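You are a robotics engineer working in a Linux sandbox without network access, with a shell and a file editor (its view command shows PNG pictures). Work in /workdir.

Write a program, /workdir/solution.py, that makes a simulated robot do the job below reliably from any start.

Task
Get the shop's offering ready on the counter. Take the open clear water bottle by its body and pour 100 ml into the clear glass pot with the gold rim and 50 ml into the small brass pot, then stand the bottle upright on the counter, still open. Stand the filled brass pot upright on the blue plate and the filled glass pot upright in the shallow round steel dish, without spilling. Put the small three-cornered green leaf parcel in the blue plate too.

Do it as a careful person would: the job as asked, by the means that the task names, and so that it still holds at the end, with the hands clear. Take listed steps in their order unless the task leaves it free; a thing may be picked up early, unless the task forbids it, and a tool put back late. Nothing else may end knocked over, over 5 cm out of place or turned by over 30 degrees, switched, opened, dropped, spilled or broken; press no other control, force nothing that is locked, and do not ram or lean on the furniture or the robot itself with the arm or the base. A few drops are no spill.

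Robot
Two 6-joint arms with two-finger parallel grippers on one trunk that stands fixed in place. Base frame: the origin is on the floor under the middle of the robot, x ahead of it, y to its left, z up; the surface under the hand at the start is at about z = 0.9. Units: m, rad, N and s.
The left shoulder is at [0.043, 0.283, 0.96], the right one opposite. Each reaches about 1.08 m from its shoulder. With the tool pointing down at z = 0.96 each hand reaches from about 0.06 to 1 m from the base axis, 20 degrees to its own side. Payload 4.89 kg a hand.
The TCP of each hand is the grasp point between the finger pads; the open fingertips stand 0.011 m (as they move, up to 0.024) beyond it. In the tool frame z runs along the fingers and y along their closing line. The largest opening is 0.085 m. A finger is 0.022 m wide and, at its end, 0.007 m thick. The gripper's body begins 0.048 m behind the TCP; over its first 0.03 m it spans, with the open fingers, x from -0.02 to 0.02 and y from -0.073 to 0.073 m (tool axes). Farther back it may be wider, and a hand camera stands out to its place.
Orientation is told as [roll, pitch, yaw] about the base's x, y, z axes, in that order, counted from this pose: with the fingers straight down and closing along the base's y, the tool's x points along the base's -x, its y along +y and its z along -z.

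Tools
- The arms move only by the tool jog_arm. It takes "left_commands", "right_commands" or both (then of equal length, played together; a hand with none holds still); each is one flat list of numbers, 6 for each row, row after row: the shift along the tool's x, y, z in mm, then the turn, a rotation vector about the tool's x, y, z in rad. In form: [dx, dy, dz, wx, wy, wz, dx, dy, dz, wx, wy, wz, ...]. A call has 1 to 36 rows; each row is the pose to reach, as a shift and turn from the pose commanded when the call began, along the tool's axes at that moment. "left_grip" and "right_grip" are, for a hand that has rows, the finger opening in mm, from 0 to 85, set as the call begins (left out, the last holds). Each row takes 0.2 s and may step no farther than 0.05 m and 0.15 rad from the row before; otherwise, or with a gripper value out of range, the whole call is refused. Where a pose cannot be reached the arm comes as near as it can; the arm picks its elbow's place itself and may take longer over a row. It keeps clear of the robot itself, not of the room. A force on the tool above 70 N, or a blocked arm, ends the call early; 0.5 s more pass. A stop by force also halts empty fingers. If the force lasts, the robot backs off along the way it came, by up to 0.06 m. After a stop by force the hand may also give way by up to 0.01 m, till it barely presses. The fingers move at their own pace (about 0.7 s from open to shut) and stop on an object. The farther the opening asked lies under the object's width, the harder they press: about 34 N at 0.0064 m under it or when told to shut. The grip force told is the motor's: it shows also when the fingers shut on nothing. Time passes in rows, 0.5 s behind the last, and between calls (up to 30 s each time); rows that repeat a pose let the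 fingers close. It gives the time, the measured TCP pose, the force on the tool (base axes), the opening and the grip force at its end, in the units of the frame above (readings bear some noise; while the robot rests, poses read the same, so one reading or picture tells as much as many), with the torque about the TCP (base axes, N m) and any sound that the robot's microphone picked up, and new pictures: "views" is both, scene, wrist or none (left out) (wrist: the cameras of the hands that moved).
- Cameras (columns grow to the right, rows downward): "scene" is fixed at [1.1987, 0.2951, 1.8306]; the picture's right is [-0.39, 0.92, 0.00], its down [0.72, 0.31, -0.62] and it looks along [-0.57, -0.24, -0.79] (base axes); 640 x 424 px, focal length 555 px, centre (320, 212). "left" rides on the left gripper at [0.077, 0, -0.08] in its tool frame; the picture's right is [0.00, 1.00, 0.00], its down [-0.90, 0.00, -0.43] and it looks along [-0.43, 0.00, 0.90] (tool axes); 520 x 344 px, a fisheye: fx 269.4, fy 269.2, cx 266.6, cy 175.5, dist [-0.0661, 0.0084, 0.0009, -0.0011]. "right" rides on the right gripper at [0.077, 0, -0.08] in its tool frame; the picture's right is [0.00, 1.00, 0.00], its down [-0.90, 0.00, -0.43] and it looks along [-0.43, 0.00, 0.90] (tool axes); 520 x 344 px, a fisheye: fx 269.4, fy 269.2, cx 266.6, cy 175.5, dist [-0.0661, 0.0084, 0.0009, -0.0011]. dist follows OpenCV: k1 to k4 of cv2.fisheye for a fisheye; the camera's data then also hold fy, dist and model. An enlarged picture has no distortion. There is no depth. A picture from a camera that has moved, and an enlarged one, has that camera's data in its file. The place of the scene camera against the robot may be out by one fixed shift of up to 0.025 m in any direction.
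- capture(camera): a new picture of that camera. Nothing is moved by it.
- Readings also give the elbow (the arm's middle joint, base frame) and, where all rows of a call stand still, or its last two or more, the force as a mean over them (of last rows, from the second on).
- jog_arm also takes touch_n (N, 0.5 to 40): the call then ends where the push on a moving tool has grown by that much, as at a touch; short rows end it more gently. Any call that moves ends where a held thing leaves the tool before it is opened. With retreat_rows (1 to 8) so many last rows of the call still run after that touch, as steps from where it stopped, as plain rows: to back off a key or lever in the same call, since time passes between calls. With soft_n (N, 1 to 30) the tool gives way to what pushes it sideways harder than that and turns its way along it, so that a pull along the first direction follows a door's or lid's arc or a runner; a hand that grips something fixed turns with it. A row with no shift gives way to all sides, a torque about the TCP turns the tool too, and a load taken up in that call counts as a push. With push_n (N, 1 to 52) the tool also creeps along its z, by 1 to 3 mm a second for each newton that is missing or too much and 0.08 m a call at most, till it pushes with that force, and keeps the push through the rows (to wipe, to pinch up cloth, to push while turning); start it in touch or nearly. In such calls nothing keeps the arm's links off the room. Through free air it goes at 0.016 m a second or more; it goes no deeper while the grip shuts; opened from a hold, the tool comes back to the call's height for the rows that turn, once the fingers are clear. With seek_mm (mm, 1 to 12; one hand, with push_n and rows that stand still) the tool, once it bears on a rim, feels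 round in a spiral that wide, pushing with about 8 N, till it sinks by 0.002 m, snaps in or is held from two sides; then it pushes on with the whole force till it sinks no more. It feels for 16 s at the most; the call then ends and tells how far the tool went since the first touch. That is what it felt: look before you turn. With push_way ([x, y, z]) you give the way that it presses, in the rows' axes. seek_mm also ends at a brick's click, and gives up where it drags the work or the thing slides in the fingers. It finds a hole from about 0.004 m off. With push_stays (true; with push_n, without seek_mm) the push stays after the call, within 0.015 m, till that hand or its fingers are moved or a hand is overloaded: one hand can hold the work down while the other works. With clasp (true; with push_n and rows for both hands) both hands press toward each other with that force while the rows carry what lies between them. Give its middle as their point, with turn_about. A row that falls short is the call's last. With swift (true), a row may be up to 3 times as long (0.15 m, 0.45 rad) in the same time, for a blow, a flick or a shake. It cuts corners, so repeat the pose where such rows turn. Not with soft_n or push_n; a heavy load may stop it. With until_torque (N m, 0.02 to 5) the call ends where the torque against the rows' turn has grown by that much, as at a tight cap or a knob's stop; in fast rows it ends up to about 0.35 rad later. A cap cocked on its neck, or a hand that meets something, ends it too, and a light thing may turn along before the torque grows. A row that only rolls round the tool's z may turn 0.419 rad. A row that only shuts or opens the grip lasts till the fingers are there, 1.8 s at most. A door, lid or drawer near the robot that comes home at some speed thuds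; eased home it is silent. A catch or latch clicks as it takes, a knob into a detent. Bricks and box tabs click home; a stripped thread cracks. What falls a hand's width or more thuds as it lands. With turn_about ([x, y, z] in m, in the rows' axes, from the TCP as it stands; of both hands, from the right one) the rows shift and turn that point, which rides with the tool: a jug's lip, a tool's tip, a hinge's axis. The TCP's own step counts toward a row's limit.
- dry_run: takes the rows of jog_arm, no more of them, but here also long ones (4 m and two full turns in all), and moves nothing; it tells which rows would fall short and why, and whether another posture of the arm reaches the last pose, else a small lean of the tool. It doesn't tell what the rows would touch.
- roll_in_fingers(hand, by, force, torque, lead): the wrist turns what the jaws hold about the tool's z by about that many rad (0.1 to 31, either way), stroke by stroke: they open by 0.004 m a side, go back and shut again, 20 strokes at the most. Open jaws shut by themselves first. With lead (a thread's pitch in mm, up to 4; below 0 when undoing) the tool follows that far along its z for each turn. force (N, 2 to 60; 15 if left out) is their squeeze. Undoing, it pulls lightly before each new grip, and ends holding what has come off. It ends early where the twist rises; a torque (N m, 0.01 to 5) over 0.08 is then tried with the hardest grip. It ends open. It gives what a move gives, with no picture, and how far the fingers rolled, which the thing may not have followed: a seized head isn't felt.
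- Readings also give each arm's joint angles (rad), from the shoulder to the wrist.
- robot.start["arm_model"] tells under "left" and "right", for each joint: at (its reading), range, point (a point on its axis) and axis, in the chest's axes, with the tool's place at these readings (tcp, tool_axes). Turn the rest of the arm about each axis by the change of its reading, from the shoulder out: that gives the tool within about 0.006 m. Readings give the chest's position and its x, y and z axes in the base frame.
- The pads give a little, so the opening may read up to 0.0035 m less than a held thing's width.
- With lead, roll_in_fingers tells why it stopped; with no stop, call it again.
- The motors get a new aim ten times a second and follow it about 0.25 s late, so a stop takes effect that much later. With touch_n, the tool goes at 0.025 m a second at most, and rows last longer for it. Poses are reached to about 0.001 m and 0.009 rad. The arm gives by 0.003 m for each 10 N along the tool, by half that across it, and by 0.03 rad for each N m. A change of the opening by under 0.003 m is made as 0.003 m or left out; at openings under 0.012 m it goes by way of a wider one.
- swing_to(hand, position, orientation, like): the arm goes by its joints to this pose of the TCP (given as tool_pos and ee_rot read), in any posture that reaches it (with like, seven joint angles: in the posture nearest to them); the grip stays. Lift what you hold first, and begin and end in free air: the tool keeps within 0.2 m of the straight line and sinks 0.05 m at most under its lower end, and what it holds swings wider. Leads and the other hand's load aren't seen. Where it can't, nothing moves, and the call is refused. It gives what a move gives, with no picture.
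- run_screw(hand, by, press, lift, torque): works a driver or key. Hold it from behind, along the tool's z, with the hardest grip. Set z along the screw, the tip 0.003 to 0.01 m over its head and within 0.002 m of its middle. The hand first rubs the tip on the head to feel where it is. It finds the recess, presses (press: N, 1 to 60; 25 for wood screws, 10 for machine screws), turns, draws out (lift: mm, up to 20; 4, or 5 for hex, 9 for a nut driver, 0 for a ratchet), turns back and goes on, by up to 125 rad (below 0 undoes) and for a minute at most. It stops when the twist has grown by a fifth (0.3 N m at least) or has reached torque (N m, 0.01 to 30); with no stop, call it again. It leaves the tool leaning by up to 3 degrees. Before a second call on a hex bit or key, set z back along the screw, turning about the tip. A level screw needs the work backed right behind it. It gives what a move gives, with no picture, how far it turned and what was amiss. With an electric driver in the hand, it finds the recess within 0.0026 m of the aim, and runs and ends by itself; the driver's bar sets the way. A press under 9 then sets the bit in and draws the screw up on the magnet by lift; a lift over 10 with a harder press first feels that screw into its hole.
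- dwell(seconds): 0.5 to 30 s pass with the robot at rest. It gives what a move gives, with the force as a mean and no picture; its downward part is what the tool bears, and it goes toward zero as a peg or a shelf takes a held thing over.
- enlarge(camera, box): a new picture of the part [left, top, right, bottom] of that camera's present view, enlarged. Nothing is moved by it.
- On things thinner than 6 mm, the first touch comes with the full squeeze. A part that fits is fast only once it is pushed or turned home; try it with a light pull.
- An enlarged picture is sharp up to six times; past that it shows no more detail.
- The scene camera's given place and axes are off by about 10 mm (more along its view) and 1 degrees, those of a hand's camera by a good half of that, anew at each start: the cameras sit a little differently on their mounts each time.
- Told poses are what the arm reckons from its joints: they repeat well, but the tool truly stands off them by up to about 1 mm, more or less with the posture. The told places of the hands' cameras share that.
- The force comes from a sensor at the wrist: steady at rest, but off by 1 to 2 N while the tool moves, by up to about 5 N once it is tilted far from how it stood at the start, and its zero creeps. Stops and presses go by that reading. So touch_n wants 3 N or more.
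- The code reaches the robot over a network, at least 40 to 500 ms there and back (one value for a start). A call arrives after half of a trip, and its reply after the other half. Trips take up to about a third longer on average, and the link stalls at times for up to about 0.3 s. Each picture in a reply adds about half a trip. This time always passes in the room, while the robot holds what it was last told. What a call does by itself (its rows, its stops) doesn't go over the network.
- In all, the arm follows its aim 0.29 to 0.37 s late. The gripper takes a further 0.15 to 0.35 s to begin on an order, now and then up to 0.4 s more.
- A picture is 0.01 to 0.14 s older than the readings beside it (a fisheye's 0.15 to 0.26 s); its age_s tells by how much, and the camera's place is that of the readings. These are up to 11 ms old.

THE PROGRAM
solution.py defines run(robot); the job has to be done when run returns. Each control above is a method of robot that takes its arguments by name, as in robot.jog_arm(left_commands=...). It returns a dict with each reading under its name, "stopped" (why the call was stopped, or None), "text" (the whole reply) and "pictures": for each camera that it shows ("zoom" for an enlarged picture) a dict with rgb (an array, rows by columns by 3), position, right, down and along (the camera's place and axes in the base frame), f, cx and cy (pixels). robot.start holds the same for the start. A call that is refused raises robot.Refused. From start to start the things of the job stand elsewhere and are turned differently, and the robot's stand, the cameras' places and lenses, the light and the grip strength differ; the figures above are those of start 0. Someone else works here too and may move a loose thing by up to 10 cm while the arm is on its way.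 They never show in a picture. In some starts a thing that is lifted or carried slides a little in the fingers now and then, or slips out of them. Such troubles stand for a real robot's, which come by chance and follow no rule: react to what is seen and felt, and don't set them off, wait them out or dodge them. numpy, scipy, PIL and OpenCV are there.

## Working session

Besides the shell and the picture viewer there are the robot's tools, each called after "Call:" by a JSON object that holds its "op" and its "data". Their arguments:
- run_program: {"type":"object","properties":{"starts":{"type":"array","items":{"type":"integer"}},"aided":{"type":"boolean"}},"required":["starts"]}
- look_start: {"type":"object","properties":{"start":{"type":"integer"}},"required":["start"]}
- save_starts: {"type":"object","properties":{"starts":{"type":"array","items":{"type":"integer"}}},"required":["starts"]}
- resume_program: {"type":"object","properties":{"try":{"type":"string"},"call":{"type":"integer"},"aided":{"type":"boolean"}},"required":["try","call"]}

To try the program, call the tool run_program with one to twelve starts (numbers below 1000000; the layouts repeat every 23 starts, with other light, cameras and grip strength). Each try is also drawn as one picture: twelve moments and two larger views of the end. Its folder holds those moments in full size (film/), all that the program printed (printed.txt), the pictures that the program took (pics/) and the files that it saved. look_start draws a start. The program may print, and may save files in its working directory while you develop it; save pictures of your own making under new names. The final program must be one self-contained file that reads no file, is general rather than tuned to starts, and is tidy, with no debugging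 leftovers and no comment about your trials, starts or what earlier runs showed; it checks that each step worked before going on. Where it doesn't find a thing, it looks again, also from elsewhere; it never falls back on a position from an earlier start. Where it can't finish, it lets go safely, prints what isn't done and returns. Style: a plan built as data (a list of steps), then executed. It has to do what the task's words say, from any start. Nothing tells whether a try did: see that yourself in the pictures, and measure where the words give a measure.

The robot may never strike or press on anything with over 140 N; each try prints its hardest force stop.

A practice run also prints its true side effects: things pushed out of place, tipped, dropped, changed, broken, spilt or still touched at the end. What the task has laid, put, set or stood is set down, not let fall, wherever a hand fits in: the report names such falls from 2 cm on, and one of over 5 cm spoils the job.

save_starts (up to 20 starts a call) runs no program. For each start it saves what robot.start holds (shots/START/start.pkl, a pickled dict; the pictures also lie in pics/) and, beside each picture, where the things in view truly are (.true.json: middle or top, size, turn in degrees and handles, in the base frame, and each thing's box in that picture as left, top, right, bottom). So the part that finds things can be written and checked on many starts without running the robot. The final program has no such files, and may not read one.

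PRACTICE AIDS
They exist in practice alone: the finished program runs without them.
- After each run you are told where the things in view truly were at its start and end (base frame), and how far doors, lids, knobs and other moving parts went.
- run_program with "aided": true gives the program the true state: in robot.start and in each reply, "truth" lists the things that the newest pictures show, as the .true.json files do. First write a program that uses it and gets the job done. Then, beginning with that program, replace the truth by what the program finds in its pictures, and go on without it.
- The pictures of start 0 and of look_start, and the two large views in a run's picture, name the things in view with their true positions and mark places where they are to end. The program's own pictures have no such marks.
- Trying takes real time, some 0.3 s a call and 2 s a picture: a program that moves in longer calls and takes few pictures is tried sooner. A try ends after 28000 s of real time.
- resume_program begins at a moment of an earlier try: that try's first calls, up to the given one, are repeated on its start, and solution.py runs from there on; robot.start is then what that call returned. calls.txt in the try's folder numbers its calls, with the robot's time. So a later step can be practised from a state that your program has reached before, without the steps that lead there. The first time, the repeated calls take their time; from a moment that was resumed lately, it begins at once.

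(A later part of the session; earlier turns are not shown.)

```bash
cd /workdir && cat src/a_head.py src/b_things.py src/d_arms.py
```

```text
"""Get the shop's offering ready: pour two measures of water and arrange the pots and the parcel.

The things are found by fitting their outlines in enlarged pictures, which also calibrates the
cameras. Arm poses are chosen with a sphere model of the robot. A pour is metered by the loss of
weight while the tilted bottle stands still, and checked against the water level in the bottle.
"""
from collections import namedtuple
from copy import copy
from dataclasses import dataclass, field
from itertools import product

import cv2
import numpy as np
from scipy.ndimage import gaussian_filter1d, map_coordinates, maximum_filter
from scipy.optimize import brentq, least_squares
from scipy.spatial.transform import Rotation

# ---------------------------------------------------------------------------------------------
# Geometry
# ---------------------------------------------------------------------------------------------

X, Y, UP = np.eye(3)
TOOL_DOWN = np.diag([-1.0, 1.0, -1.0])
COUNTER_Z = 0.9


def turn(vector):
    """Rotation matrix of a rotation vector."""
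    return cv2.Rodrigues(np.asarray(vector, float))[0]


def turn_vector(matrix):
    return Rotation.from_matrix(matrix).as_rotvec()


def heading(angle):
    """Level unit vector(s) at an azimuth."""
    return np.stack([np.cos(angle), np.sin(angle), np.zeros_like(angle)], -1)


def azimuth(vector):
    return float(np.arctan2(vector[1], vector[0]))


def wrapped(angle):
    return (angle + np.pi) % (2 * np.pi) - np.pi


def length(vectors):
    return np.linalg.norm(vectors, axis=-1)


def unit(vectors):
    return vectors / np.maximum(length(vectors), 1e-12)[..., None]


def ramp(values, zero, one):
    """0 at `zero`, 1 at `one`, clipped outside."""
    return np.clip((values - zero) / (one - zero), 0.0, 1.0)


def eased(count):
    """Shares of a way, in `count` steps that start and end gently."""
    shares = np.arange(1, count + 1) / count
    return shares ** 2 * (3 - 2 * shares)


def circle(radius, height, count=48):
    return radius * heading(np.arange(count) * 2 * np.pi / count) + height * UP


class Pose(namedtuple("Pose", "p R")):
    """A position and an orientation; `a @ b` chains poses."""

    def __matmul__(self, other):
        return Pose(self.p + self.R @ other.p, self.R @ other.R)

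    def inverse(self):
        return Pose(-self.R.T @ self.p, self.R.T)

    def apply(self, points):
        return np.asarray(points) @ self.R.T + self.p

    def shifted(self, shift):
        return Pose(self.p + shift, self.R)

    def at_height(self, z):
        return self.shifted((z - self.p[2]) * UP)

    def gap(self, other):
        """Distance and angle to another pose."""
        cosine = (np.trace(self.R.T @ other.R) - 1) / 2
        return length(other.p - self.p), np.arccos(np.clip(cosine, -1, 1))

    def toward(self, other, shares):
        spin = turn_vector(self.R.T @ other.R)
        return [Pose(self.p + s * (other.p - self.p), self.R @ turn(s * spin)) for s in shares]


def standing(position, yaw=0.0):
    return Pose(np.array(position, float), turn(yaw * UP))


def tool_axes(bearing, dip=np.pi / 2):
    """The tool points along `bearing`, `dip` below level, with its camera underneath."""
    return turn(bearing * UP) @ turn((dip - np.pi / 2) * Y) @ TOOL_DOWN


# ---------------------------------------------------------------------------------------------
# The things
# ---------------------------------------------------------------------------------------------


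def lathe(*profile):
    return np.concatenate([circle(radius, height) for radius, height in profile])


@dataclass
class Kind:
    """Size and looks of a thing. Its frame has the origin under its middle, z up."""
    radius: float               # of the upright cylinder that holds it
    height: float
    mark: tuple                 # radius and height of the level circle by which it is known
    tint: tuple = None          # hue, hue tolerance (degrees) and least saturation
    band: float = 0.0           # half the thickness, if the mark is a thin ring
    hull: np.ndarray = None     # points that span the outline of a solid thing
    range_error: float = 0.02   # relative error of the distance told by its apparent size
    least_quality: float = 0.6  # share of the outline that has to be seen
    round: bool = True

    @property
    def middle(self):
        return self.mark[1] * UP


KINDS = {
    "bottle": Kind(0.034, 0.283, (0.0141, 0.267), (232, 16, 0.35), band=0.0017, range_error=0.01),
    "glass pot": Kind(0.043, 0.069, (0.03087, 0.0665), (42, 12, 0.4), band=0.003,
                      range_error=0.005),
    "brass pot": Kind(0.029, 0.060, (0.0289, 0.0588), (36, 16, 0.45), range_error=0.01, hull=lathe(
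        (0.0166, 0.0), (0.0253, 0.0116), (0.0283, 0.0226), (0.0289, 0.0588))),
    "plate": Kind(0.110, 0.027, (0.1101, 0.0255), (206, 16, 0.3), hull=lathe((0.1101, 0.0255)),
                  range_error=0.003, least_quality=0.45),
    "dish": Kind(0.063, 0.023, (0.0602, 0.0215), band=0.003, least_quality=0.5),
    "parcel": Kind(0.055, 0.020, (0.02, 0.012), (106, 33, 0.2), range_error=1.0, round=False,
                   hull=np.array([[-0.0556, 0.0191, 0.0], [0.0367, 0.0191, 0.0], [0.0, -0.0219, 0.0],
                                  [-0.0562, 0.0219, 0.0175], [0.0365, 0.0219, 0.0143],
                                  [-0.0002, -0.0101, 0.0195]])),
    "cap": Kind(0.016, 0.016, (0.016, 0.016), (232, 16, 0.45),
                hull=lathe((0.016, 0.0), (0.016, 0.016))),
}

# How a thing is held: height of the TCP above its foot, opening before, width when held, and the
# gap under it on its way, which is small so that a thing that slips comes to no harm.
Grip = namedtuple("Grip", "height opening width carry")
GRIPS = {
    "bottle": Grip(0.110, 0.085, 0.065, 0.014),
    "glass pot": Grip(0.071, 0.085, 0.063, 0.010),
    "brass pot": Grip(0.043, 0.078, 0.0575, 0.010),
    "parcel": Grip(0.025, 0.060, 0.038, 0.019),
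}
FLOOR_Z = COUNTER_Z + 0.004     # inside the plate and the dish
# ---------------------------------------------------------------------------------------------
# Arms
# ---------------------------------------------------------------------------------------------

SIDES = {"left": 1, "right": -1}
RIGHT_BASE = np.array([0.06, -0.42, 0.96])      # the left arm is the right one's mirror image
UPPER_ARM, FOREARM, WRIST_SIDE, WRIST_LINK, TOOL_LENGTH = 0.425, 0.392, 0.134, 0.1, 0.242
JOINT_LOW = np.array([-2.0, -1.2, 0.35, -1.0, 0.25, -2.9])
JOINT_HIGH = np.array([2.0, 1.8, 2.7, 4.6, 2.55, 2.9])
MAST = np.array([-0.04, 0.0])
OPEN = 0.085
ROW_SECONDS, SETTLE_SECONDS, WEIGH_SECONDS = 0.2, 0.5, 0.5
MOST_ROWS = 35
PAD_SPHERES, ARM_SPHERES = 4, 25                # the first so many spheres of an arm's model
BOTTLE_SPHERES = np.array([                     # heights and radii
    (0.028, 0.037), (0.06, 0.035), (0.095, 0.035), (0.13, 0.035), (0.165, 0.035),
    (0.195, 0.034), (0.225, 0.027), (0.25, 0.018), (0.272, 0.016)])


class Trouble(Exception):
    """Something did not go as planned; the step that met it is tried again."""


def arm_model(side, poses, opening=OPEN):
    """Joint angles (n, 6) and covering spheres (n, m, 4) for n tool poses; NaN if out of reach."""
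    mirror = np.array([1.0, -SIDES[side], 1.0])
    p = np.array([pose.p for pose in poses]) * mirror
    R = np.array([pose.R for pose in poses]) * mirror[:, None] * mirror
    tool_x, tool_z = R[:, :, 0], R[:, :, 2]

    def dot(a, b):
        return np.sum(a * b, -1)

    wrist = p - TOOL_LENGTH * tool_z - RIGHT_BASE
    with np.errstate(invalid="ignore", divide="ignore"):
        pan = np.arctan2(wrist[:, 1], wrist[:, 0]) - np.arcsin(WRIST_SIDE / length(wrist[:, :2]))
        out = heading(pan)
        aside = np.cross(UP, out)
        pitch = np.arctan2(-dot(tool_z, out), -tool_z[:, 2])
        link = np.cos(pitch)[:, None] * out - np.sin(pitch)[:, None] * UP
        forearm_end = wrist - WRIST_LINK * link - WRIST_SIDE * aside
        bend = np.arccos((dot(forearm_end, forearm_end) - UPPER_ARM ** 2 - FOREARM ** 2)
                         / (2 * UPPER_ARM * FOREARM))
    lift = (np.arctan2(dot(forearm_end, out), forearm_end[:, 2])
            - np.arctan2(FOREARM * np.sin(bend), UPPER_ARM + FOREARM * np.cos(bend)))
    # A tool that points backward has to get there by way of the wrist's tightest fold.
    fold = np.arccos(np.clip(dot(tool_z, aside), -1, 1))
    fold = np.where((pitch > 0) & (fold > np.pi / 2), np.arccos(-length(tool_z[:, :2]).clip(0, 1)),
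                    fold)
    joints = np.stack([pan, lift, bend, lift + bend - pitch, fold,
                       np.arctan2(dot(tool_x, np.cross(link, tool_z)), -dot(tool_x, link))], -1)
    elbow = UPPER_ARM * (np.sin(lift)[:, None] * out + np.cos(lift)[:, None] * UP)
    links = [(wrist - share * WRIST_LINK * link, 0.052) for share in (0, 0.5, 1)]
    links += [(forearm_end + 0.06 * aside, 0.05)]
    links += [(forearm_end + share * (elbow - forearm_end), 0.055) for share in np.arange(6) / 5]
    links += [(share * elbow + WRIST_SIDE * aside, 0.062) for share in (0.4, 0.7, 1)]
    gripper = gripper_spheres(opening)
    centres = np.concatenate([p[:, None] + gripper[:, :3] @ R.transpose(0, 2, 1),
                              np.stack([centre for centre, _ in links], 1) + RIGHT_BASE], 1)
    radii = np.r_[gripper[:, 3], [radius for _, radius in links]]
    return joints, with_radii(centres * mirror, radii)


def gripper_spheres(opening):
    """Spheres over the gripper and its camera, in the tool frame, from the finger pads back."""
    half = opening / 2
    fingers = [(0, side * y, z, radius) for y, z, radius in (
        (half + 0.003, 0.008, 0.011), (half + 0.005, -0.012, 0.012),
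        (half + 0.012, -0.04, 0.02), (0.045, -0.07, 0.025)) for side in (1, -1)]
    return np.array(fingers + [(0.077, 0, -0.09, 0.028), (0, 0, -0.095, 0.04),
                               (0, 0, -0.14, 0.042), (0, 0, -0.19, 0.045)])


def with_radii(centres, radii):
    return np.concatenate([centres, np.broadcast_to(radii, centres.shape[:-1])[..., None]], -1)


def thing_spheres(name, pose):
    kind = KINDS[name]
    if name == "bottle":
        centres, radii = BOTTLE_SPHERES[:, :1] * UP, BOTTLE_SPHERES[:, 1]
    elif name == "parcel":
        corners = kind.hull[:3]
        centres, radii = 0.01 * UP + 0.85 * np.r_[corners, -corners / 2, [[0, 0, 0]]], 0.01
    else:
        centres, radii = [kind.height / 2 * UP], 1.05 * kind.radius
    return with_radii(pose.apply(centres), radii)


def outside(*gaps):
    """Distance to a box or cylinder from the signed gaps to its faces."""
    gaps = np.stack(np.broadcast_arrays(*gaps))
    return np.linalg.norm(np.maximum(gaps, 0), axis=0) + np.minimum(gaps.max(0), 0)


def sphere_gaps(spheres, others):
    """Least gap from each of n sets of spheres to the other spheres."""
    others = others.reshape(-1, 4)
    gaps = length(spheres[:, :, None, :3] - others[:, :3]) - spheres[:, :, None, 3] - others[:, 3]
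    return gaps.min((1, 2))


class Link:
    """The robot's controls, with the newest readings."""

    def __init__(self, robot):
        self.robot, self.readings = robot, robot.start

    def call(self, control, **arguments):
        try:
            reply = getattr(self.robot, control)(**arguments)
        except self.robot.Refused as refusal:
            raise Trouble(f"{control} was refused: {refusal}") from refusal
        self.readings = {**self.readings, **reply}
        return reply

    @property
    def time(self):
        return float(self.readings["time"])


class Hand:
    """One arm with its gripper, and what it holds."""

    def __init__(self, link, side):
        self.link, self.side = link, side
        self.held = None            # name of the thing held
        self.hold = None            # its pose in the tool frame
        self.origin = None          # where it was taken from

    def reading(self, name):
        return np.array(self.link.readings[f"{self.side}_{name}"], float)

    @property
    def pose(self):
        axes = Rotation.from_euler("xyz", self.reading("ee_rot")).as_matrix() @ TOOL_DOWN
        return Pose(self.reading("tool_pos"), axes)

    @property
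    def load(self):
        """The pose of the thing held."""
        return self.pose @ self.hold

    @property
    def tilt(self):
        """How far the thing held leans."""
        return float(np.arccos(np.clip(self.load.R[2, 2], -1, 1)))

    @property
    def opening(self):
        return float(self.reading("grip_width"))

    def rows(self, poses):
        back = self.pose.inverse()
        steps = [back @ pose for pose in poses]
        flat = np.ravel([np.r_[1000 * step.p, turn_vector(step.R)] for step in steps])
        return {f"{self.side}_commands": flat.tolist()}

    def play(self, poses, **options):
        """Go through rows of poses; returns why the call was stopped, or None."""
        return self.link.call("jog_arm", **self.rows(poses), **options)["stopped"]

    def can_follow(self, poses):
        return "every row is in reach" in self.link.call("dry_run", **self.rows(poses))["text"]

    def follow(self, poses):
        """Go through rows of poses and check that the last one was reached."""
        stopped = self.play(poses)
        if stopped:
            raise Trouble(stopped)
        distance, angle = self.pose.gap(poses[-1])
        if distance > 0.008 or angle > 0.05:
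            raise Trouble(f"the {self.side} hand fell short of its pose")

    def legs(self, start, goal):
        """A straight way as lists of rows that ease in and out, and more slowly with a load."""
        distance, angle = start.gap(goal)
        joints, _ = arm_model(self.side, start.toward(goal, np.linspace(0, 1, 21)))
        sweep = 20 * np.abs(np.nan_to_num(wrapped(np.diff(joints, axis=0)))).max()
        way = max(distance, angle / 3, min(sweep / 8, angle))
        speed, acceleration = (0.16, 0.5) if self.held else (0.22, 1.0)
        seconds = max(1.5 * way / speed, np.sqrt(6 * way / acceleration))
        count = int(np.ceil(seconds / ROW_SECONDS))
        if count > MOST_ROWS:
            middle = start.toward(goal, [0.5])[0]
            return self.legs(start, middle) + self.legs(middle, goal)
        return [start.toward(goal, eased(count))] if way > 0.0005 else []

    def move(self, *corners):
        """Go straight from pose to pose, in as few calls as may be."""
        calls = []
        for start, goal in zip((self.pose, *corners), corners):
            for leg in self.legs(start, goal):
                if calls and len(calls[-1]) + len(leg) <= MOST_ROWS:
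                    calls[-1] += leg
                else:
                    calls.append(leg)
        for poses in calls:
            self.follow(poses + poses[-1:])

    def lower(self, depth, free=0.0):
        """Go down by `depth` at the most, gently after the `free` part; tells of a touch."""
        free = max(free, 0.0)
        depths = np.r_[np.arange(free, 0, -0.005)[::-1], np.arange(depth, free, -0.002)[::-1]]
        return self.play([self.pose.shifted(-down * UP) for down in depths], touch_n=3.5) is not None

    def grip(self, opening):
        self.link.call("jog_arm", **{f"{self.side}_commands": [0.0] * 24,
                                     f"{self.side}_grip": 1000 * min(opening, OPEN)})

    def weigh(self):
        """The upward force on the resting tool, as a mean over a short while."""
        self.link.call("dwell", seconds=WEIGH_SECONDS)
        return self.reading("mean force")[2]

    def grips(self, name):
        return abs(self.opening - GRIPS[name].width) < (0.012 if name == "parcel" else 0.006)

    def model(self, poses, opening=None, load=None):
        """Joints and spheres of the arm at tool poses, with a load: (name, pose in the tool)."""
        joints, spheres = arm_model(self.side, poses, opening or self.opening)
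        name, hold = load or (self.held, self.hold)
        if name:
            carried = [thing_spheres(name, pose @ hold) for pose in poses]
            spheres = np.concatenate([spheres, carried], 1)
        return joints, spheres

    def spheres(self, poses=None, loaded=True):
        spheres = self.model(poses or [self.pose])[1][:, :None if loaded else ARM_SPHERES]
        return spheres[np.isfinite(spheres).all(-1)]
```

```bash
cd /workdir && cat src/g_planner.py; cat x_debug.py; cat lg.sh; ls runs | tail -14
```

```text
# ---------------------------------------------------------------------------------------------
# Planning
# ---------------------------------------------------------------------------------------------

BOTTLE_DIP = np.radians(22)
BOTTLE_HOLD = Pose(GRIPS["bottle"].height * UP - 0.004 * X, tool_axes(0.0, BOTTLE_DIP)).inverse()
BOTTLE_APPROACH = 0.085
HOVER = 0.055
BEARINGS = np.arange(24) * np.pi / 12
LIFTS = (0.0, 0.03, 0.07, 0.12, 0.2, 0.3, 0.4)
SWINGS = (0.0, 0.1, -0.1, 0.2, -0.2)
NO_WAY = 1e3            # the cost of what cannot be done


def rest_pose(side):
    return Pose(np.array([0.40, 0.42 * SIDES[side], 1.30]), TOOL_DOWN)


def top_hold(name, yaw):
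    """The pose of a thing in a hand that took it from above, turned by `yaw` against it."""
    return Pose(GRIPS[name].height * UP, tool_axes(yaw)).inverse()


def sampled(poses):
    """Poses along the straight ways from one pose to the next."""
    samples = [poses[0]]
    for start, goal in zip(poses, poses[1:]):
        distance, angle = start.gap(goal)
        count = int(max(distance / 0.02, angle / 0.1)) + 1
        samples += start.toward(goal, np.arange(1, count + 1) / count)
    return samples


def segment_gap(point, start, end):
    share = np.clip((point - start) @ (end - start) / (length(end - start) ** 2 + 1e-9), 0, 1)
    return length(start + share * (end - start) - point)


class Stance(namedtuple("Stance", "bearing roll rise")):
    """A way to pour: where to, with which turn of the bottle in itself, and how much higher."""

    def bottle(self, rim, tilt):
        """The bottle's pose at a tilt. It stays low while its lip comes over the rim."""
        axes = turn(self.bearing * UP) @ turn(tilt * Y)
        leaning = min(tilt / 1.1, 1)
        over_foot = GRIPS["bottle"].carry + MOUTH_Z * np.cos(tilt) + 0.021 * np.sin(tilt)
        over_finger = (0.013 + (MOUTH_Z - GRIPS["bottle"].height - 0.018) * np.cos(tilt)
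                       + (0.074 * abs(np.sin(self.roll)) - LIP[0]) * np.sin(tilt))
        drop = max(0.017, COUNTER_Z + max(over_foot, over_finger) - rim[2]) + self.rise * leaning
        short = 0.06 * np.sqrt(min(drop, 0.045)) + 0.12 * (1 - np.sin(np.pi / 2 * leaning))
        lip = rim - short * heading(self.bearing) + drop * UP
        return Pose(lip - axes @ LIP, axes @ turn(self.roll * UP))


class Planner:
    """Chooses poses and ways that keep the arms and their loads clear of everything."""

    def __init__(self, hands, eyes):
        self.hands, self.eyes, self.places = hands, eyes, eyes.places
        self.near_edge = WORK_AREA[0]   # before this, the counter may end
        self.far_edge = WORK_AREA[1]    # beyond this, the counter may bear unknown things
        self.outline = None             # of what is surely the counter
        self.whim = 0.0                 # added at random to the costs, to get other plans
        self.random = np.random.default_rng(2)

    def other(self, hand):
        return next(other for other in self.hands.values() if other is not hand)

    def room(self, hand, poses, opening=None, load=None, ignore=(), avoid=None):
        """At each pose, the least gap to anything (below 0 if out of reach), and the strain."""
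        joints, spheres = hand.model(poses, opening, load)
        margins = np.minimum(joints - JOINT_LOW, JOINT_HIGH - joints)
        x, y, z, radii = np.moveaxis(spheres, -1, 0)
        gaps = [np.hypot(x - MAST[0], y - MAST[1]) - 0.07 - radii,
                2 * (z - radii - COUNTER_Z)[:, PAD_SPHERES:ARM_SPHERES] + 0.005]
        for name, place in self.places.items():
            if name not in ignore:
                kind = KINDS[name]
                gaps.append(outside(np.hypot(x - place.p[0], y - place.p[1]) - kind.radius,
                                    z - place.p[2] - kind.height) - radii)
        if avoid is not None:
            gaps.append(sphere_gaps(spheres, avoid)[:, None] - 0.02)
        gap = np.min([part.min(1) for part in gaps], 0)
        unknown = (outside(self.far_edge - x, z - COUNTER_Z - 0.11) - radii).min(1)
        strain = 2 * ramp(unknown, 0.02, -0.04) + np.sum(ramp(margins, 0.3, 0.0) ** 2, 1)
        if spheres.shape[1] > ARM_SPHERES:
            strain += ramp(x[:, 0], self.near_edge, self.near_edge - 0.1)
        return np.where(margins.min(1) > 0, gap, -1.0), np.nan_to_num(strain)

    def costs(self, hand, options, **situation):
        """The cost of each option, which is a list of poses; all lists are equally long."""
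        gap, strain = self.room(hand, [pose for poses in options for pose in poses], **situation)
        gap, strain = gap.reshape(len(options), -1).min(1), strain.reshape(len(options), -1).max(1)
        return (3 * ramp(gap, 0.035, 0.0) ** 2 + strain + NO_WAY * (gap < 0.002)
                + self.whim * self.random.random(len(options)))

    def route(self, hand, goal, ignore=()):
        """The corners of the best way to a pose, or None."""
        start = hand.pose
        situation = dict(ignore=ignore, avoid=self.other(hand).spheres())
        needed = np.clip(self.room(hand, [start, goal], **situation)[0].min() - 0.002, -0.02, 0.006)
        aside = unit(np.cross(UP, goal.p - start.p))
        turns = start.toward(goal, [0.5, 0.0, 1.0])
        if start.gap(goal)[1] > 1.5:
            turns.append(standing(np.zeros(3), np.pi) @ turns[0])
        ways = []
        for lift, swing, (rank, turned) in product(LIFTS, SWINGS, enumerate(turns)):
            z = (max if hand.held else min)(start.p[2], goal.p[2]) + lift
            halfway = Pose((start.p + goal.p) / 2 + swing * aside, turned.R)
            corners = [start, halfway, goal] if swing or rank else [start, goal]
            ways.append(((30 if hand.held else 1) * lift + 2 * abs(swing) + 0.05 * rank,
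                         [corner.at_height(max(z, corner.p[2])) for corner in corners] + [goal]))
        best, least, refusals = None, NO_WAY, 0
        for cost, corners in sorted(ways, key=lambda way: way[0]):
            if cost >= least or refusals > 8:
                break
            gap, strain = self.room(hand, sampled([start] + corners), **situation)
            cost += 3 * ramp(gap.min(), 0.035, 0.0) ** 2 + strain.max()
            if cost < least and gap.min() >= needed:
                if hand.can_follow(corners):
                    best, least = corners, cost
                else:
                    refusals += 1
        return best

    def lookout(self, hand, sights, avoid):
        """Poses from which a hand's camera sees the points of each (points, spheres), best first."""
        points = np.concatenate([points for points, _ in sights])
        centre = (points.min(0) + points.max(0)) / 2
        scene = unit(self.eyes.view("scene").pose.p - centre)
        poses, costs = [], []
        for bearing, dip, distance in product(BEARINGS, (0.4, 0.6, 0.9), (0.36, 0.48, 0.6)):
            ray = np.cos(dip) * heading(bearing) - np.sin(dip) * UP
            axes = tool_axes(bearing, dip + 0.25)
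            pose = Pose(centre - distance * ray - axes @ self.eyes.rides[hand.side].p, axes)
            poses.append(pose)
            costs.append(2 * distance + 1.5 * dip + abs(ray @ scene)
                         + 0.5 * length(pose.p - hand.pose.p) + 4 * ramp(pose.p[2], 1.12, 1.0))
        costs = costs + self.costs(hand, [[pose] for pose in poses], avoid=avoid)
        for i in np.flatnonzero(costs < NO_WAY):
            view, own = self.eyes.view(hand.side, poses[i]), hand.spheres([poses[i]])
            costs[i] += sum(8 * (1 - seen_share(view, points, np.r_[spheres, own]))
                            for points, spheres in sights)
        return [poses[i] for i in np.argsort(costs)[:4] if costs[i] < NO_WAY]

    def bottle_grasp(self, hand):
        """Cost and bearing of the best way to take the bottle."""
        grasps = [standing(self.places["bottle"].p, bearing) @ BOTTLE_HOLD.inverse()
                  for bearing in BEARINGS]
        options = [[grasp.shifted(-share * BOTTLE_APPROACH * heading(bearing))
                    for share in (0, 0.5, 1)] for grasp, bearing in zip(grasps, BEARINGS)]
        costs = self.costs(hand, options, opening=OPEN, ignore=["bottle"]) + self.awkward(hand, grasps)
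        return costs.min(), BEARINGS[costs.argmin()]

    def awkward(self, hand, poses):
        """A small cost for pointing the tool elsewhere than away from the shoulder."""
        shoulder = RIGHT_BASE * [1, -SIDES[hand.side], 1]
        return np.array([0.3 * wrapped(azimuth(pose.R @ [-1, 0, 1]) - azimuth(pose.p - shoulder)) ** 2
                         + length(pose.p - shoulder) for pose in poses])

    def stance(self, hand, hold, pot, volume, amount):
        """Cost and stance of the best way to pour.

        Best is the bottle lying on one finger, where its weight cannot turn it between the pads.
        """
        rim, grip = self.places[pot].apply(KINDS[pot].height * UP), hold.inverse()
        first, last = brim_tilt(volume), brim_tilt(volume - amount - 90)
        rolls = np.radians([90, -90, 82, -82, 70, -70])
        stances = [Stance(*values) for values in product(BEARINGS, rolls, (0.0, 0.008, 0.018))]
        options = [[stance.bottle(rim, tilt) @ grip for tilt in (0, 0.5, 1.0, first - 0.08, last)]
                   for stance in stances]
        costs = self.costs(hand, options, opening=GRIPS["bottle"].width, load=("bottle", hold),
                           ignore=["bottle", pot])
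        costs += [15 * np.cos(stance.roll) + 80 * stance.rise for stance in stances]
        costs += self.awkward(hand, [poses[0] for poses in options])
        if hand.held:
            costs += [0.2 * hand.pose.gap(poses[0])[1] for poses in options]
        return costs.min(), stances[costs.argmin()]

    def mark_counter(self):
        """Take the part of the counter that the things span for free of other things."""
        feet = np.concatenate([place.apply(circle(KINDS[name].radius / 2, 0, 12))
                               for name, place in self.places.items() if name != "parcel"])
        self.outline = cv2.convexHull(feet[:, :2].astype(np.float32))
        self.near_edge = min(place.p[0] for place in self.places.values())
        self.far_edge = max(place.p[0] for place in self.places.values()) + 0.04

    def bottle_spot(self, hand, ways):
        """Cost and pose of the best place to stand the bottle, far from the ways still to go."""
        spots = [spot for spot in level_grid(WORK_AREA, COUNTER_Z)[::12, ::12].reshape(-1, 3)
                 if cv2.pointPolygonTest(self.outline, tuple(spot[:2]), True) > 0.02]
        spots.append(hand.origin.p)
        yaw = azimuth(hand.load.R @ X)
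        poses = [standing(spot, yaw + change) for spot in spots for change in (0, 0.5, -0.5, 1, -1)]
        grasps = [pose @ hand.hold.inverse() for pose in poses]
        costs = self.costs(hand, [[grasp] for grasp in grasps], opening=OPEN)
        costs += self.costs(hand, [[grasp.shifted(-BOTTLE_APPROACH * pose.R @ X)] for grasp, pose
                                   in zip(grasps, poses)], opening=OPEN, load=(None, None))
        costs += [sum(8 * ramp(segment_gap(pose.p, *way), 0.24, 0.08) ** 2 for way in ways)
                  + 2 * length(grasp.p - hand.pose.p) for grasp, pose in zip(grasps, poses)]
        costs += self.awkward(hand, grasps)
        return costs.min(), poses[costs.argmin()]

    def seats(self, name, vessel):
        """The poses that a thing may take in the plate or the dish, each with a cost."""
        centre = self.places[vessel].at_height(FLOOR_Z).p
        if vessel == "dish":
            offsets = [np.zeros(3)]
        elif name == "parcel":
            offsets = [off * heading(way) for off in (0.03, 0.04, 0.05) for way in BEARINGS]
        else:
            offsets = 0.036 * heading(BEARINGS[::2])
        seats = [standing(centre + offset, yaw) for offset in offsets for yaw in BEARINGS]
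        if name != "parcel":
            return seats, np.zeros(len(seats))
        spans = [length(seat.apply(KINDS[name].hull[:3]) - centre).max() for seat in seats]
        return seats, 3 * ramp(np.array(spans), 0.06, 0.1)

    def seat(self, hand, name, hold, vessel):
        """Cost and pose of the best place for a thing that is held from above."""
        seats, costs = self.seats(name, vessel)
        tools = [seat @ hold.inverse() for seat in seats]
        costs += self.costs(hand, [[tool, tool.shifted(HOVER * UP)] for tool in tools],
                            opening=GRIPS[name].opening, load=(name, hold), ignore=[name, vessel])
        costs += self.awkward(hand, tools)
        parcel = hand.load if hand.held == "parcel" else self.places["parcel"]
        costs += [(8 if name == "parcel" else -8) * length(seat.p - parcel.p) for seat in seats]
        return costs.min(), seats[costs.argmin()]

    def top_grasp(self, hand, name):
        """Cost and hold of the best way to take a thing from above."""
        holds = [top_hold(name, yaw) for yaw in ((0, np.pi) if name == "parcel" else BEARINGS)]
        grasps = [self.places[name] @ hold.inverse() for hold in holds]
        beneath = [vessel for vessel in ("plate", "dish") if self.lies_in(name, vessel)]
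        costs = self.costs(hand, [[grasp, grasp.shifted(HOVER * UP)] for grasp in grasps],
                           opening=GRIPS[name].opening, ignore=[name, *beneath])
        costs += self.awkward(hand, grasps)
        return costs.min(), holds[costs.argmin()]

    def lies_in(self, name, vessel, within=None):
        gap = length((self.places[name].p - self.places[vessel].p)[:2])
        return gap < (within or KINDS[vessel].radius)


# ---- development wrapper (not part of the final program) ----
import pickle, traceback, time as _time
TRUE = {'water bottle':'bottle','glass pot':'glass pot','brass pot':'brass pot','blue plate':'plate','parts dish':'dish','leaf parcel':'parcel','bottle cap':'cap'}
LOG = []; JOB = []; LINES = []
def say(*a):
    LINES.append(f"{JOB[0].link.time:6.1f} " + ' '.join(str(x) for x in a))
def truth(name):
    for t in JOB[0].link.readings.get('truth') or []:
        if TRUE.get(t['name']) == name: return t
def wrap(cls, name, after):
    f = getattr(cls, name)
    def g(self, *a, **k):
        r = f(self, *a, **k); after(self, r, *a, **k); return r
    setattr(cls, name, g)
def _call(self, r, control, **a):
    LOG.append(('call', control, a, dict(r)))
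    if control == 'dry_run' and 'every row' not in r['text']: say('DRY', r['text'][:230].replace('\n', ' | '))
    elif r.get('stopped') and 'touch_n' not in a: say('STOP', r['stopped'])
wrap(Link, 'call', _call)
_detect = detect; FIT = []
def detect(picture, name, near, reach):
    fit = _detect(picture, name, near, reach); FIT[:] = [picture, fit]; return fit
def _sight(self, r, camera, name, place, **k):
    picture, fit = FIT
    say('  see', name, camera, f'q{fit.quality:.2f}', (1e3 * (fit.pose.p - place)).round().astype(int), '' if r else 'REJECT', f'#{sum(e[0]=="call" for e in LOG)}')
    LOG.append(('sight', name, camera, fit.quality, r is not None, tuple(fit.pose), tuple(picture.mounts[camera])))
wrap(Eyes, 'sight', _sight)
wrap(Eyes, 'confirm', lambda s, r, name: r or say('UNCONFIRMED', name))
def _record(self, r, name, *a):
    t = truth(name)
    if t and name != 'parcel': say('  at', name, 'err', np.round(1e3 * (self.places[name].p[:2] - t['centre'][:2]), 1))
wrap(Eyes, 'record', _record)
wrap(Eyes, 'search', lambda s, r, names, area=None: say('SEARCH', names, 'missing', r))
def _hold(self, r, hand):
    LOG.append(('hold', tuple(hand.hold))); d = BOTTLE_HOLD.inverse() @ hand.hold; t = truth('bottle'); b = hand.pose @ hand.hold
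    say('  hold turn', np.degrees(turn_vector(d.R))[1].round(2), 'ring', (1e3 * (d.apply([0, 0, .267]) - [0, 0, .267])).round(1), 'w', hand.opening, *(('err', (1e3 * (b.apply([0, 0, .1415]) - t['centre'])).round(1), round(np.degrees(np.arccos(min(1, b.R[2, 2]))), 1), t['tilt']) if t else ()))
wrap(Eyes, 'check_hold', _hold)
_ring = match_ring
def match_ring(picture, guesses):
    r = _ring(picture, guesses); say('  ring', picture.camera, round(r[1], 2), r[0].round(4), f'#{sum(e[0]=="call" for e in LOG)}'); return r
_level = water_level
def water_level(picture, bottle):
    r = _level(picture, bottle); say('  level', picture.camera, np.round(r, 4), round(upright_volume(r[0]), 1), f'#{sum(e[0]=="call" for e in LOG)}'); LOG.append(('level', picture.camera, r, tuple(bottle), tuple(picture.mounts[picture.camera]))); return r
wrap(Eyes, 'volume', lambda s, r, *a: (say('VOLUME', r), LOG.append(('volume', r))))
wrap(Meter, 'begin', lambda s, r, t, tilt: (LOG.append(('meter', (float(s.volume.mean()), tilt, t))), say(f'  begin {np.degrees(tilt):.2f} poured {s.poured.mean():.1f}')))
def _state(s): return f'poured {s.poured.mean():.1f}+-{s.poured.std():.1f} excess {s.volume.mean()-tilted_volume(s.tilt,0.):.0f}+-{s.volume.std():.0f}'
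wrap(Meter, 'weigh', lambda s, r, t, tilt, f: (LOG.append(('weigh', t, f)), say(f'  weigh {f:.2f} {np.degrees(tilt):.2f}', _state(s))))
wrap(Meter, 'turn', lambda s, r, t, tilt: len(s.poured) > 500 and (LOG.append(('turn', t, .4, tilt)), say(f'  turn {np.degrees(tilt):.2f}', _state(s))))
wrap(Meter, 'stop', lambda s, r, t: len(s.poured) > 500 and (LOG.append(('turn', t, .2, s.tilt)), say('  DOSE', _state(s))))
wrap(Meter, 'gauge', lambda s, r, p: say(f'  GAUGE {p:.1f} ->', _state(s)))
wrap(Job, 'face', lambda s, r, hand, pot, amount: say('STANCE', hand.side, pot, np.degrees(r[:2]).round(0), r.rise))
wrap(Job, 'seize', lambda s, r, hand, name, hold: say('SEIZED', hand.side, name, hand.opening, hand.reading('grip_force')))
wrap(Hand, 'lower', lambda s, r, *a: say('  lower', r, s.pose.p.round(4)))
wrap(Planner, 'route', lambda s, r, hand, goal, **k: say('  route', hand.side, goal.p.round(2), r and (len(r), round(max(c.p[2] for c in r), 3))))
wrap(Job, '__init__', lambda s, r, robot: JOB.append(s))
_carry = carry_out
def carry_out(job, step):
    say('STEP', step.title); r = _carry(job, step); say('POURED', job.poured) if 'pour' in step.title else 0
    return r and step.title != globals().get('LAST')
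_print = print
def print(*a): say('PRINT', *a); _print(*a)
_run = run
def run(robot):
    t0 = _time.time(), _time.process_time()
    try: _run(robot); say('REAL', round(_time.time() - t0[0]), 'CPU', round(_time.process_time() - t0[1]), 'PICS', sum(bool(e[0] == 'call' and e[3].get('pictures')) for e in LOG))
    except Exception: say(traceback.format_exc()); _print('CRASH', traceback.format_exc()[-400:])
    for e in LOG:
        if e[0] == 'call' and e[3].get('pictures'):
            e[3]['pictures'] = {c: {**d, 'rgb': cv2.imencode('.jpg', np.asarray(d['rgb'])[..., ::-1], [1, 96, cv2.IMWRITE_JPEG_SAMPLING_FACTOR, cv2.IMWRITE_JPEG_SAMPLING_FACTOR_444])[1]} for c, d in e[3]['pictures'].items()}
    open('log.txt', 'w').write('\n'.join(LINES) + '\n'); pickle.dump(LOG, open('log.pkl', 'wb'))
# compact log: sh lg.sh run [from [to]] ; EX= more patterns to drop
grep -v "  see\|  at \|  level\|  ring\|weigh\|  route.*)$\|  lower\|  begin\|  turn${EX:+\\|$EX}" runs/$1/log.txt | sed 's/np.float64//g' | awk -v a=${2:-0} -v b=${3:-99999} '$1>=a && $1<=b { if ($2=="DRY") { if (d++==0) print } else { d=0; print } }' | cut -c1-170
014_start0
014_start115
014_start46
014_start5
015_start1001
015_start1002
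015_start1003
015_start1004
015_start1005
015_start1006
015_start1007
015_start1008
015_start1009
015_start1010
```

```bash
cd /workdir && cat src/c_vision.py
```

```text
# ---------------------------------------------------------------------------------------------
# Pictures
# ---------------------------------------------------------------------------------------------

WORK_AREA = (0.34, 0.90, -0.78, 0.78)       # x and y limits of the search
GRID = 0.002
Fit = namedtuple("Fit", "pose quality")


class Picture:
    """A picture with its camera; `mounts` holds each camera's correction of its told pose."""

    def __init__(self, camera, data, mounts):
        self.camera, self.data, self.mounts = camera, data, mounts
        self.rgb = np.asarray(data["rgb"], np.float32)
        axes = np.array([data["right"], data["down"], data["along"]], float).T
        self.told = Pose(np.array(data["position"], float), Rotation.from_matrix(axes).as_matrix())
        self.tints = {}

    @property
    def pose(self):
        return self.told @ self.mounts[self.camera]

    def project(self, points):
        """Pixel indices (column, row) of points in the base frame."""
        data = self.data
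        local = self.pose.inverse().apply(points)
        if data.get("model") == "fisheye":
            off = np.maximum(length(local[..., :2]), 1e-9)
            angle = np.minimum(np.arctan2(off, local[..., 2]), 1.4)
            scale = angle * np.polyval([*data["dist"][::-1], 1.0], angle ** 2) / off
        else:
            scale = 1 / np.maximum(local[..., 2], 1e-3)
        focal = np.array([data["f"], data.get("fy", data["f"])])
        return local[..., :2] * scale[..., None] * focal + [data["cx"] - 0.5, data["cy"] - 0.5]

    def shows(self, points, border=2):
        pixels = self.project(points)
        size = np.array(self.rgb.shape[1::-1])
        return np.all((pixels >= border) & (pixels <= size - 1 - border), -1)

    def pixels_per_metre(self, point):
        steps = self.project(point + 1e-3 * np.eye(3)) - self.project(point)
        return np.linalg.norm(steps, 2) * 1e3

    def tint(self, kind):
        """How well each pixel has the colour of a kind, from 0 to 1."""
        if kind.tint not in self.tints:
            hue, saturation, value = cv2.split(cv2.cvtColor(
                cv2.GaussianBlur(self.rgb, (0, 0), 0.6), cv2.COLOR_RGB2HSV))
            wanted, tolerance, least = kind.tint
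            off = np.abs((hue - wanted + 180) % 360 - 180)
            self.tints[kind.tint] = (ramp(off, 1.5 * tolerance, 0.75 * tolerance)
                                     * ramp(saturation, 0.5 * least, 1.25 * least)
                                     * ramp(value, 10, 22)).astype(np.float32)
        return self.tints[kind.tint]


def sample(image, pixels):
    pixels = pixels.astype(np.float32)
    return cv2.remap(image, pixels[..., 0], pixels[..., 1], cv2.INTER_LINEAR,
                     borderMode=cv2.BORDER_REPLICATE)


def level_grid(area, z):
    xs, ys = np.arange(area[0], area[1], GRID), np.arange(area[2], area[3], GRID)
    return np.stack(np.broadcast_arrays(xs[:, None], ys[None, :], z), -1)


def ring_mean(image, inner, outer, order=0):
    """Mean over a ring round each grid cell; order 2 keeps the radial part of a direction field."""
    reach = int(outer / GRID) + 1
    x, y = np.mgrid[-reach:reach + 1, -reach:reach + 1] * GRID
    ring = (np.hypot(x, y) >= inner) & (np.hypot(x, y) <= outer)
    kernel = ring * np.exp(-1j * order * np.arctan2(y, x)) / ring.sum()
    mean = cv2.filter2D(np.real(image).astype(np.float32), -1, kernel.real)
    if order:
        mean -= cv2.filter2D(np.imag(image).astype(np.float32), -1, kernel.imag)
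    return mean


def likeness(picture, name, grid):
    """How much each cell of a level grid looks like the middle of a thing's mark."""
    kind = KINDS[name]
    radius = kind.mark[0]
    pixels, shown = picture.project(grid), picture.shows(grid)
    blur = 0.4 * GRID * picture.pixels_per_metre(grid.mean((0, 1)))

    def flat(image):
        return sample(cv2.GaussianBlur(image, (0, 0), blur), pixels)

    if kind.tint is None:
        slope_x, slope_y = np.gradient(np.log(flat(picture.rgb.mean(2)) + 20))
        slope = (slope_x + 1j * slope_y) * shown
        edges = slope ** 2 / (np.abs(slope) ** 2 + 0.04 ** 2)
        plate = flat(picture.tint(KINDS["plate"]))
        return (ring_mean(edges, radius - 0.008, radius + 0.002, 2)
                - ring_mean(plate, radius, radius + 0.02))
    tint = flat(picture.tint(kind)) * shown
    if kind.band:
        half = max(kind.band, 0.002)
        return (ring_mean(tint, radius - half, radius + half) - ring_mean(tint, 0, 0.55 * radius)
                - ring_mean(tint, radius + 2.5 * half, radius + 5 * half))
    inner = 0.65 * radius if name == "plate" else 0.0
    outer = 1.15 * radius if name == "plate" else kind.radius + 0.004
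    return ring_mean(tint, inner, 0.95 * radius) - ring_mean(tint, outer, outer + 0.015)


def candidates(pictures, name, area, foot_z=COUNTER_Z, slack=0.0, count=3):
    """Likely places of a thing, best first; the pictures may disagree by `slack`."""
    kind = KINDS[name]
    grid = level_grid(np.add(area, (kind.radius + 0.02) * np.array([-1, 1, -1, 1])),
                      foot_z + kind.mark[1])
    scores = [np.maximum(likeness(picture, name, grid), 0) for picture in pictures]
    spread = 2 * int(slack / GRID) + 1
    total = np.mean([maximum_filter(score, spread) + 0.2 * score for score in scores], 0)
    total *= np.all((grid[..., :2] >= area[::2]) & (grid[..., :2] <= area[1::2]), -1)
    places = []
    while len(places) < count and total.max() > 0.04:
        best = grid.reshape(-1, 3)[total.argmax()]
        places.append(best - kind.middle)
        total[length(grid - best) < kind.mark[0] + 2 * slack] = 0
    return places


def outline(picture, kind, pose):
    """Points of a thing's outline, in its own frame, and their outward normals in the picture."""
    if kind.band:
        middle = circle(*kind.mark, 60)
        sight = middle - pose.inverse().apply(picture.pose.p)
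        radial = unit(middle * [1, 1, 0])
        across = unit(np.cross(np.cross(UP, radial), sight))
        across *= np.sign(np.sum(across * radial, -1))[:, None]
        outward = np.concatenate([across, -across])
        points = np.concatenate([middle, middle]) + kind.band * outward
        ahead = picture.project(pose.apply(points + 1e-4 * outward))
        return points, unit(ahead - picture.project(pose.apply(points)))
    pixels = picture.project(pose.apply(kind.hull))
    corners = cv2.convexHull(pixels.astype(np.float32), returnPoints=False).ravel()
    points, normals = [], []
    for a, b in zip(corners, np.roll(corners, -1)):
        start, side = kind.hull[a], kind.hull[b] - kind.hull[a]
        along = unit(pixels[b] - pixels[a])
        if kind.round:
            shares = [0.5] if length(side) < 0.2 * kind.radius else []
        else:
            shares = np.arange(0.003, length(side) - 0.002, 0.003) / length(side)
        points += [start + share * side for share in shares]
        normals += [[along[1], -along[0]]] * len(shares)
    return np.reshape(points, (-1, 3)), np.reshape(normals, (-1, 2))


def edge_offsets(picture, kind, pixels, normals, reach):
    """Along each normal: how far off the thing's edge is (pixels), and how plain it is (0 to 1)."""
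    steps = np.arange(-np.ceil(reach) - 4, np.ceil(reach) + 4.1, 0.5)
    lines = pixels[:, None] + steps[None, :, None] * normals[:, None]
    colours = sample(cv2.GaussianBlur(picture.rgb, (0, 0), 0.7), lines)
    contrast = length(gaussian_filter1d(colours, 2, axis=1, order=1))
    if kind.tint is None:
        plain = ramp(contrast, 0, 8)
    else:
        plain = -7.5 * gaussian_filter1d(sample(picture.tint(kind), lines), 3, axis=1, order=1)
    rows = np.arange(len(pixels))
    best = np.argmax(plain * ramp(np.abs(steps), 2.5 * reach, 0) * (np.abs(steps) <= reach), 1)
    weights = contrast ** 4 * (np.abs(steps - steps[best, None]) <= 2) + 1e-9
    return weights @ steps / weights.sum(1), np.clip(plain[rows, best], 0, 1)


def fit_outline(picture, kind, guess, reaches=(8, 4, 2, 1, 1)):
    """Move a thing until its outline lies on the picture's edges; reaches are in millimetres."""
    pose, quality = guess, 0.0
    scale = picture.pixels_per_metre(guess.apply(kind.middle))
    ray = unit(guess.apply(kind.middle) - picture.pose.p)
    aside = unit(np.cross(ray, picture.pose.R @ Y))
    ways = np.array([aside, np.cross(ray, aside), ray])
    free = np.array([True, True, kind.range_error < 0.1, not kind.round])

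    def moved(change):
        full = np.zeros(4)
        full[free] = change
        return Pose(pose.p + full[:3] @ ways, turn(20 * full[3] * UP) @ pose.R)

    for reach in reaches:
        points, normals = outline(picture, kind, pose)
        shown = picture.shows(pose.apply(points))
        if shown.sum() < 12:
            return Fit(pose, 0.0)
        points, normals = points[shown], normals[shown]
        pixels = picture.project(pose.apply(points))
        offsets, plain = edge_offsets(picture, kind, pixels, normals, max(reach * scale / 1e3, 2.5))
        edges = pixels + offsets[:, None] * normals

        def misses(change):
            return np.sum((picture.project(moved(change).apply(points)) - edges) * normals, -1)

        change = least_squares(lambda c: np.r_[misses(c) * plain, c * 30], np.zeros(free.sum()),
                               loss="cauchy", f_scale=max(0.15 * reach * scale / 1e3, 0.7),
                               x_scale=1e-3, max_nfev=15).x
        close = np.abs(misses(change)) < max(0.0007 * scale, 1.2)
        quality = np.sum(close & (plain > 0.3)) / len(shown)
        pose = moved(change)
    return Fit(pose, quality)


def parcel_yaws(picture, place):
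    """The parcel's three likeliest turns, by how its faces cover the green in the picture."""
    kind = KINDS["parcel"]
    tint = picture.tint(kind)
    poses, covers = [], []
    for yaw in np.arange(24) * np.pi / 12:
        pose = standing(place, yaw)
        pose = pose.shifted(-pose.R @ kind.hull[:3].mean(0))
        mask = np.zeros_like(tint)
        corners = picture.project(pose.apply(kind.hull)).astype(np.int32)
        cv2.fillConvexPoly(mask, cv2.convexHull(corners), 1.0)
        poses.append(pose)
        covers.append(np.sum(mask * (tint - 0.5)))
    return [poses[i] for i in np.argsort(covers)[::-1][:3]]


def detect(picture, name, near, reach):
    """The best fit of an upright thing within `reach` of a place in an enlarged picture."""
    area = (near[0] - reach, near[0] + reach, near[1] - reach, near[1] + reach)
    fits = [Fit(standing(near), 0.0)]
    for place in candidates([picture], name, area, near[2], count=2):
        guesses = parcel_yaws(picture, place) if name == "parcel" else [standing(place)]
        fits += [fit_outline(picture, KINDS[name], guess) for guess in guesses]
    return max(fits, key=lambda fit: fit.quality)



def match_ring(picture, guesses):
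    """The middle of the bottle's ring and how plain it is, from guesses at the bottle's pose."""
    kind = KINDS["bottle"]
    scale = picture.pixels_per_metre(guesses[0].apply(kind.middle))
    fine, coarse = (cv2.GaussianBlur(picture.tint(kind), (0, 0), blur * scale)
                    for blur in (0.001, 0.004))

    def best(rings):
        scores = sample(fine - coarse, picture.project(rings)).mean(1)
        return rings[scores.argmax()], scores.max()

    ring, _ = best(np.array([guess.apply(circle(*kind.mark, 32)) for guess in guesses]))
    steps = np.arange(-16, 17) * 0.00025
    shifts = np.array(list(product(steps, steps, [0.0]))) @ picture.pose.R.T
    ring, quality = best(ring + shifts[:, None])
    return ring.mean(0), quality
```

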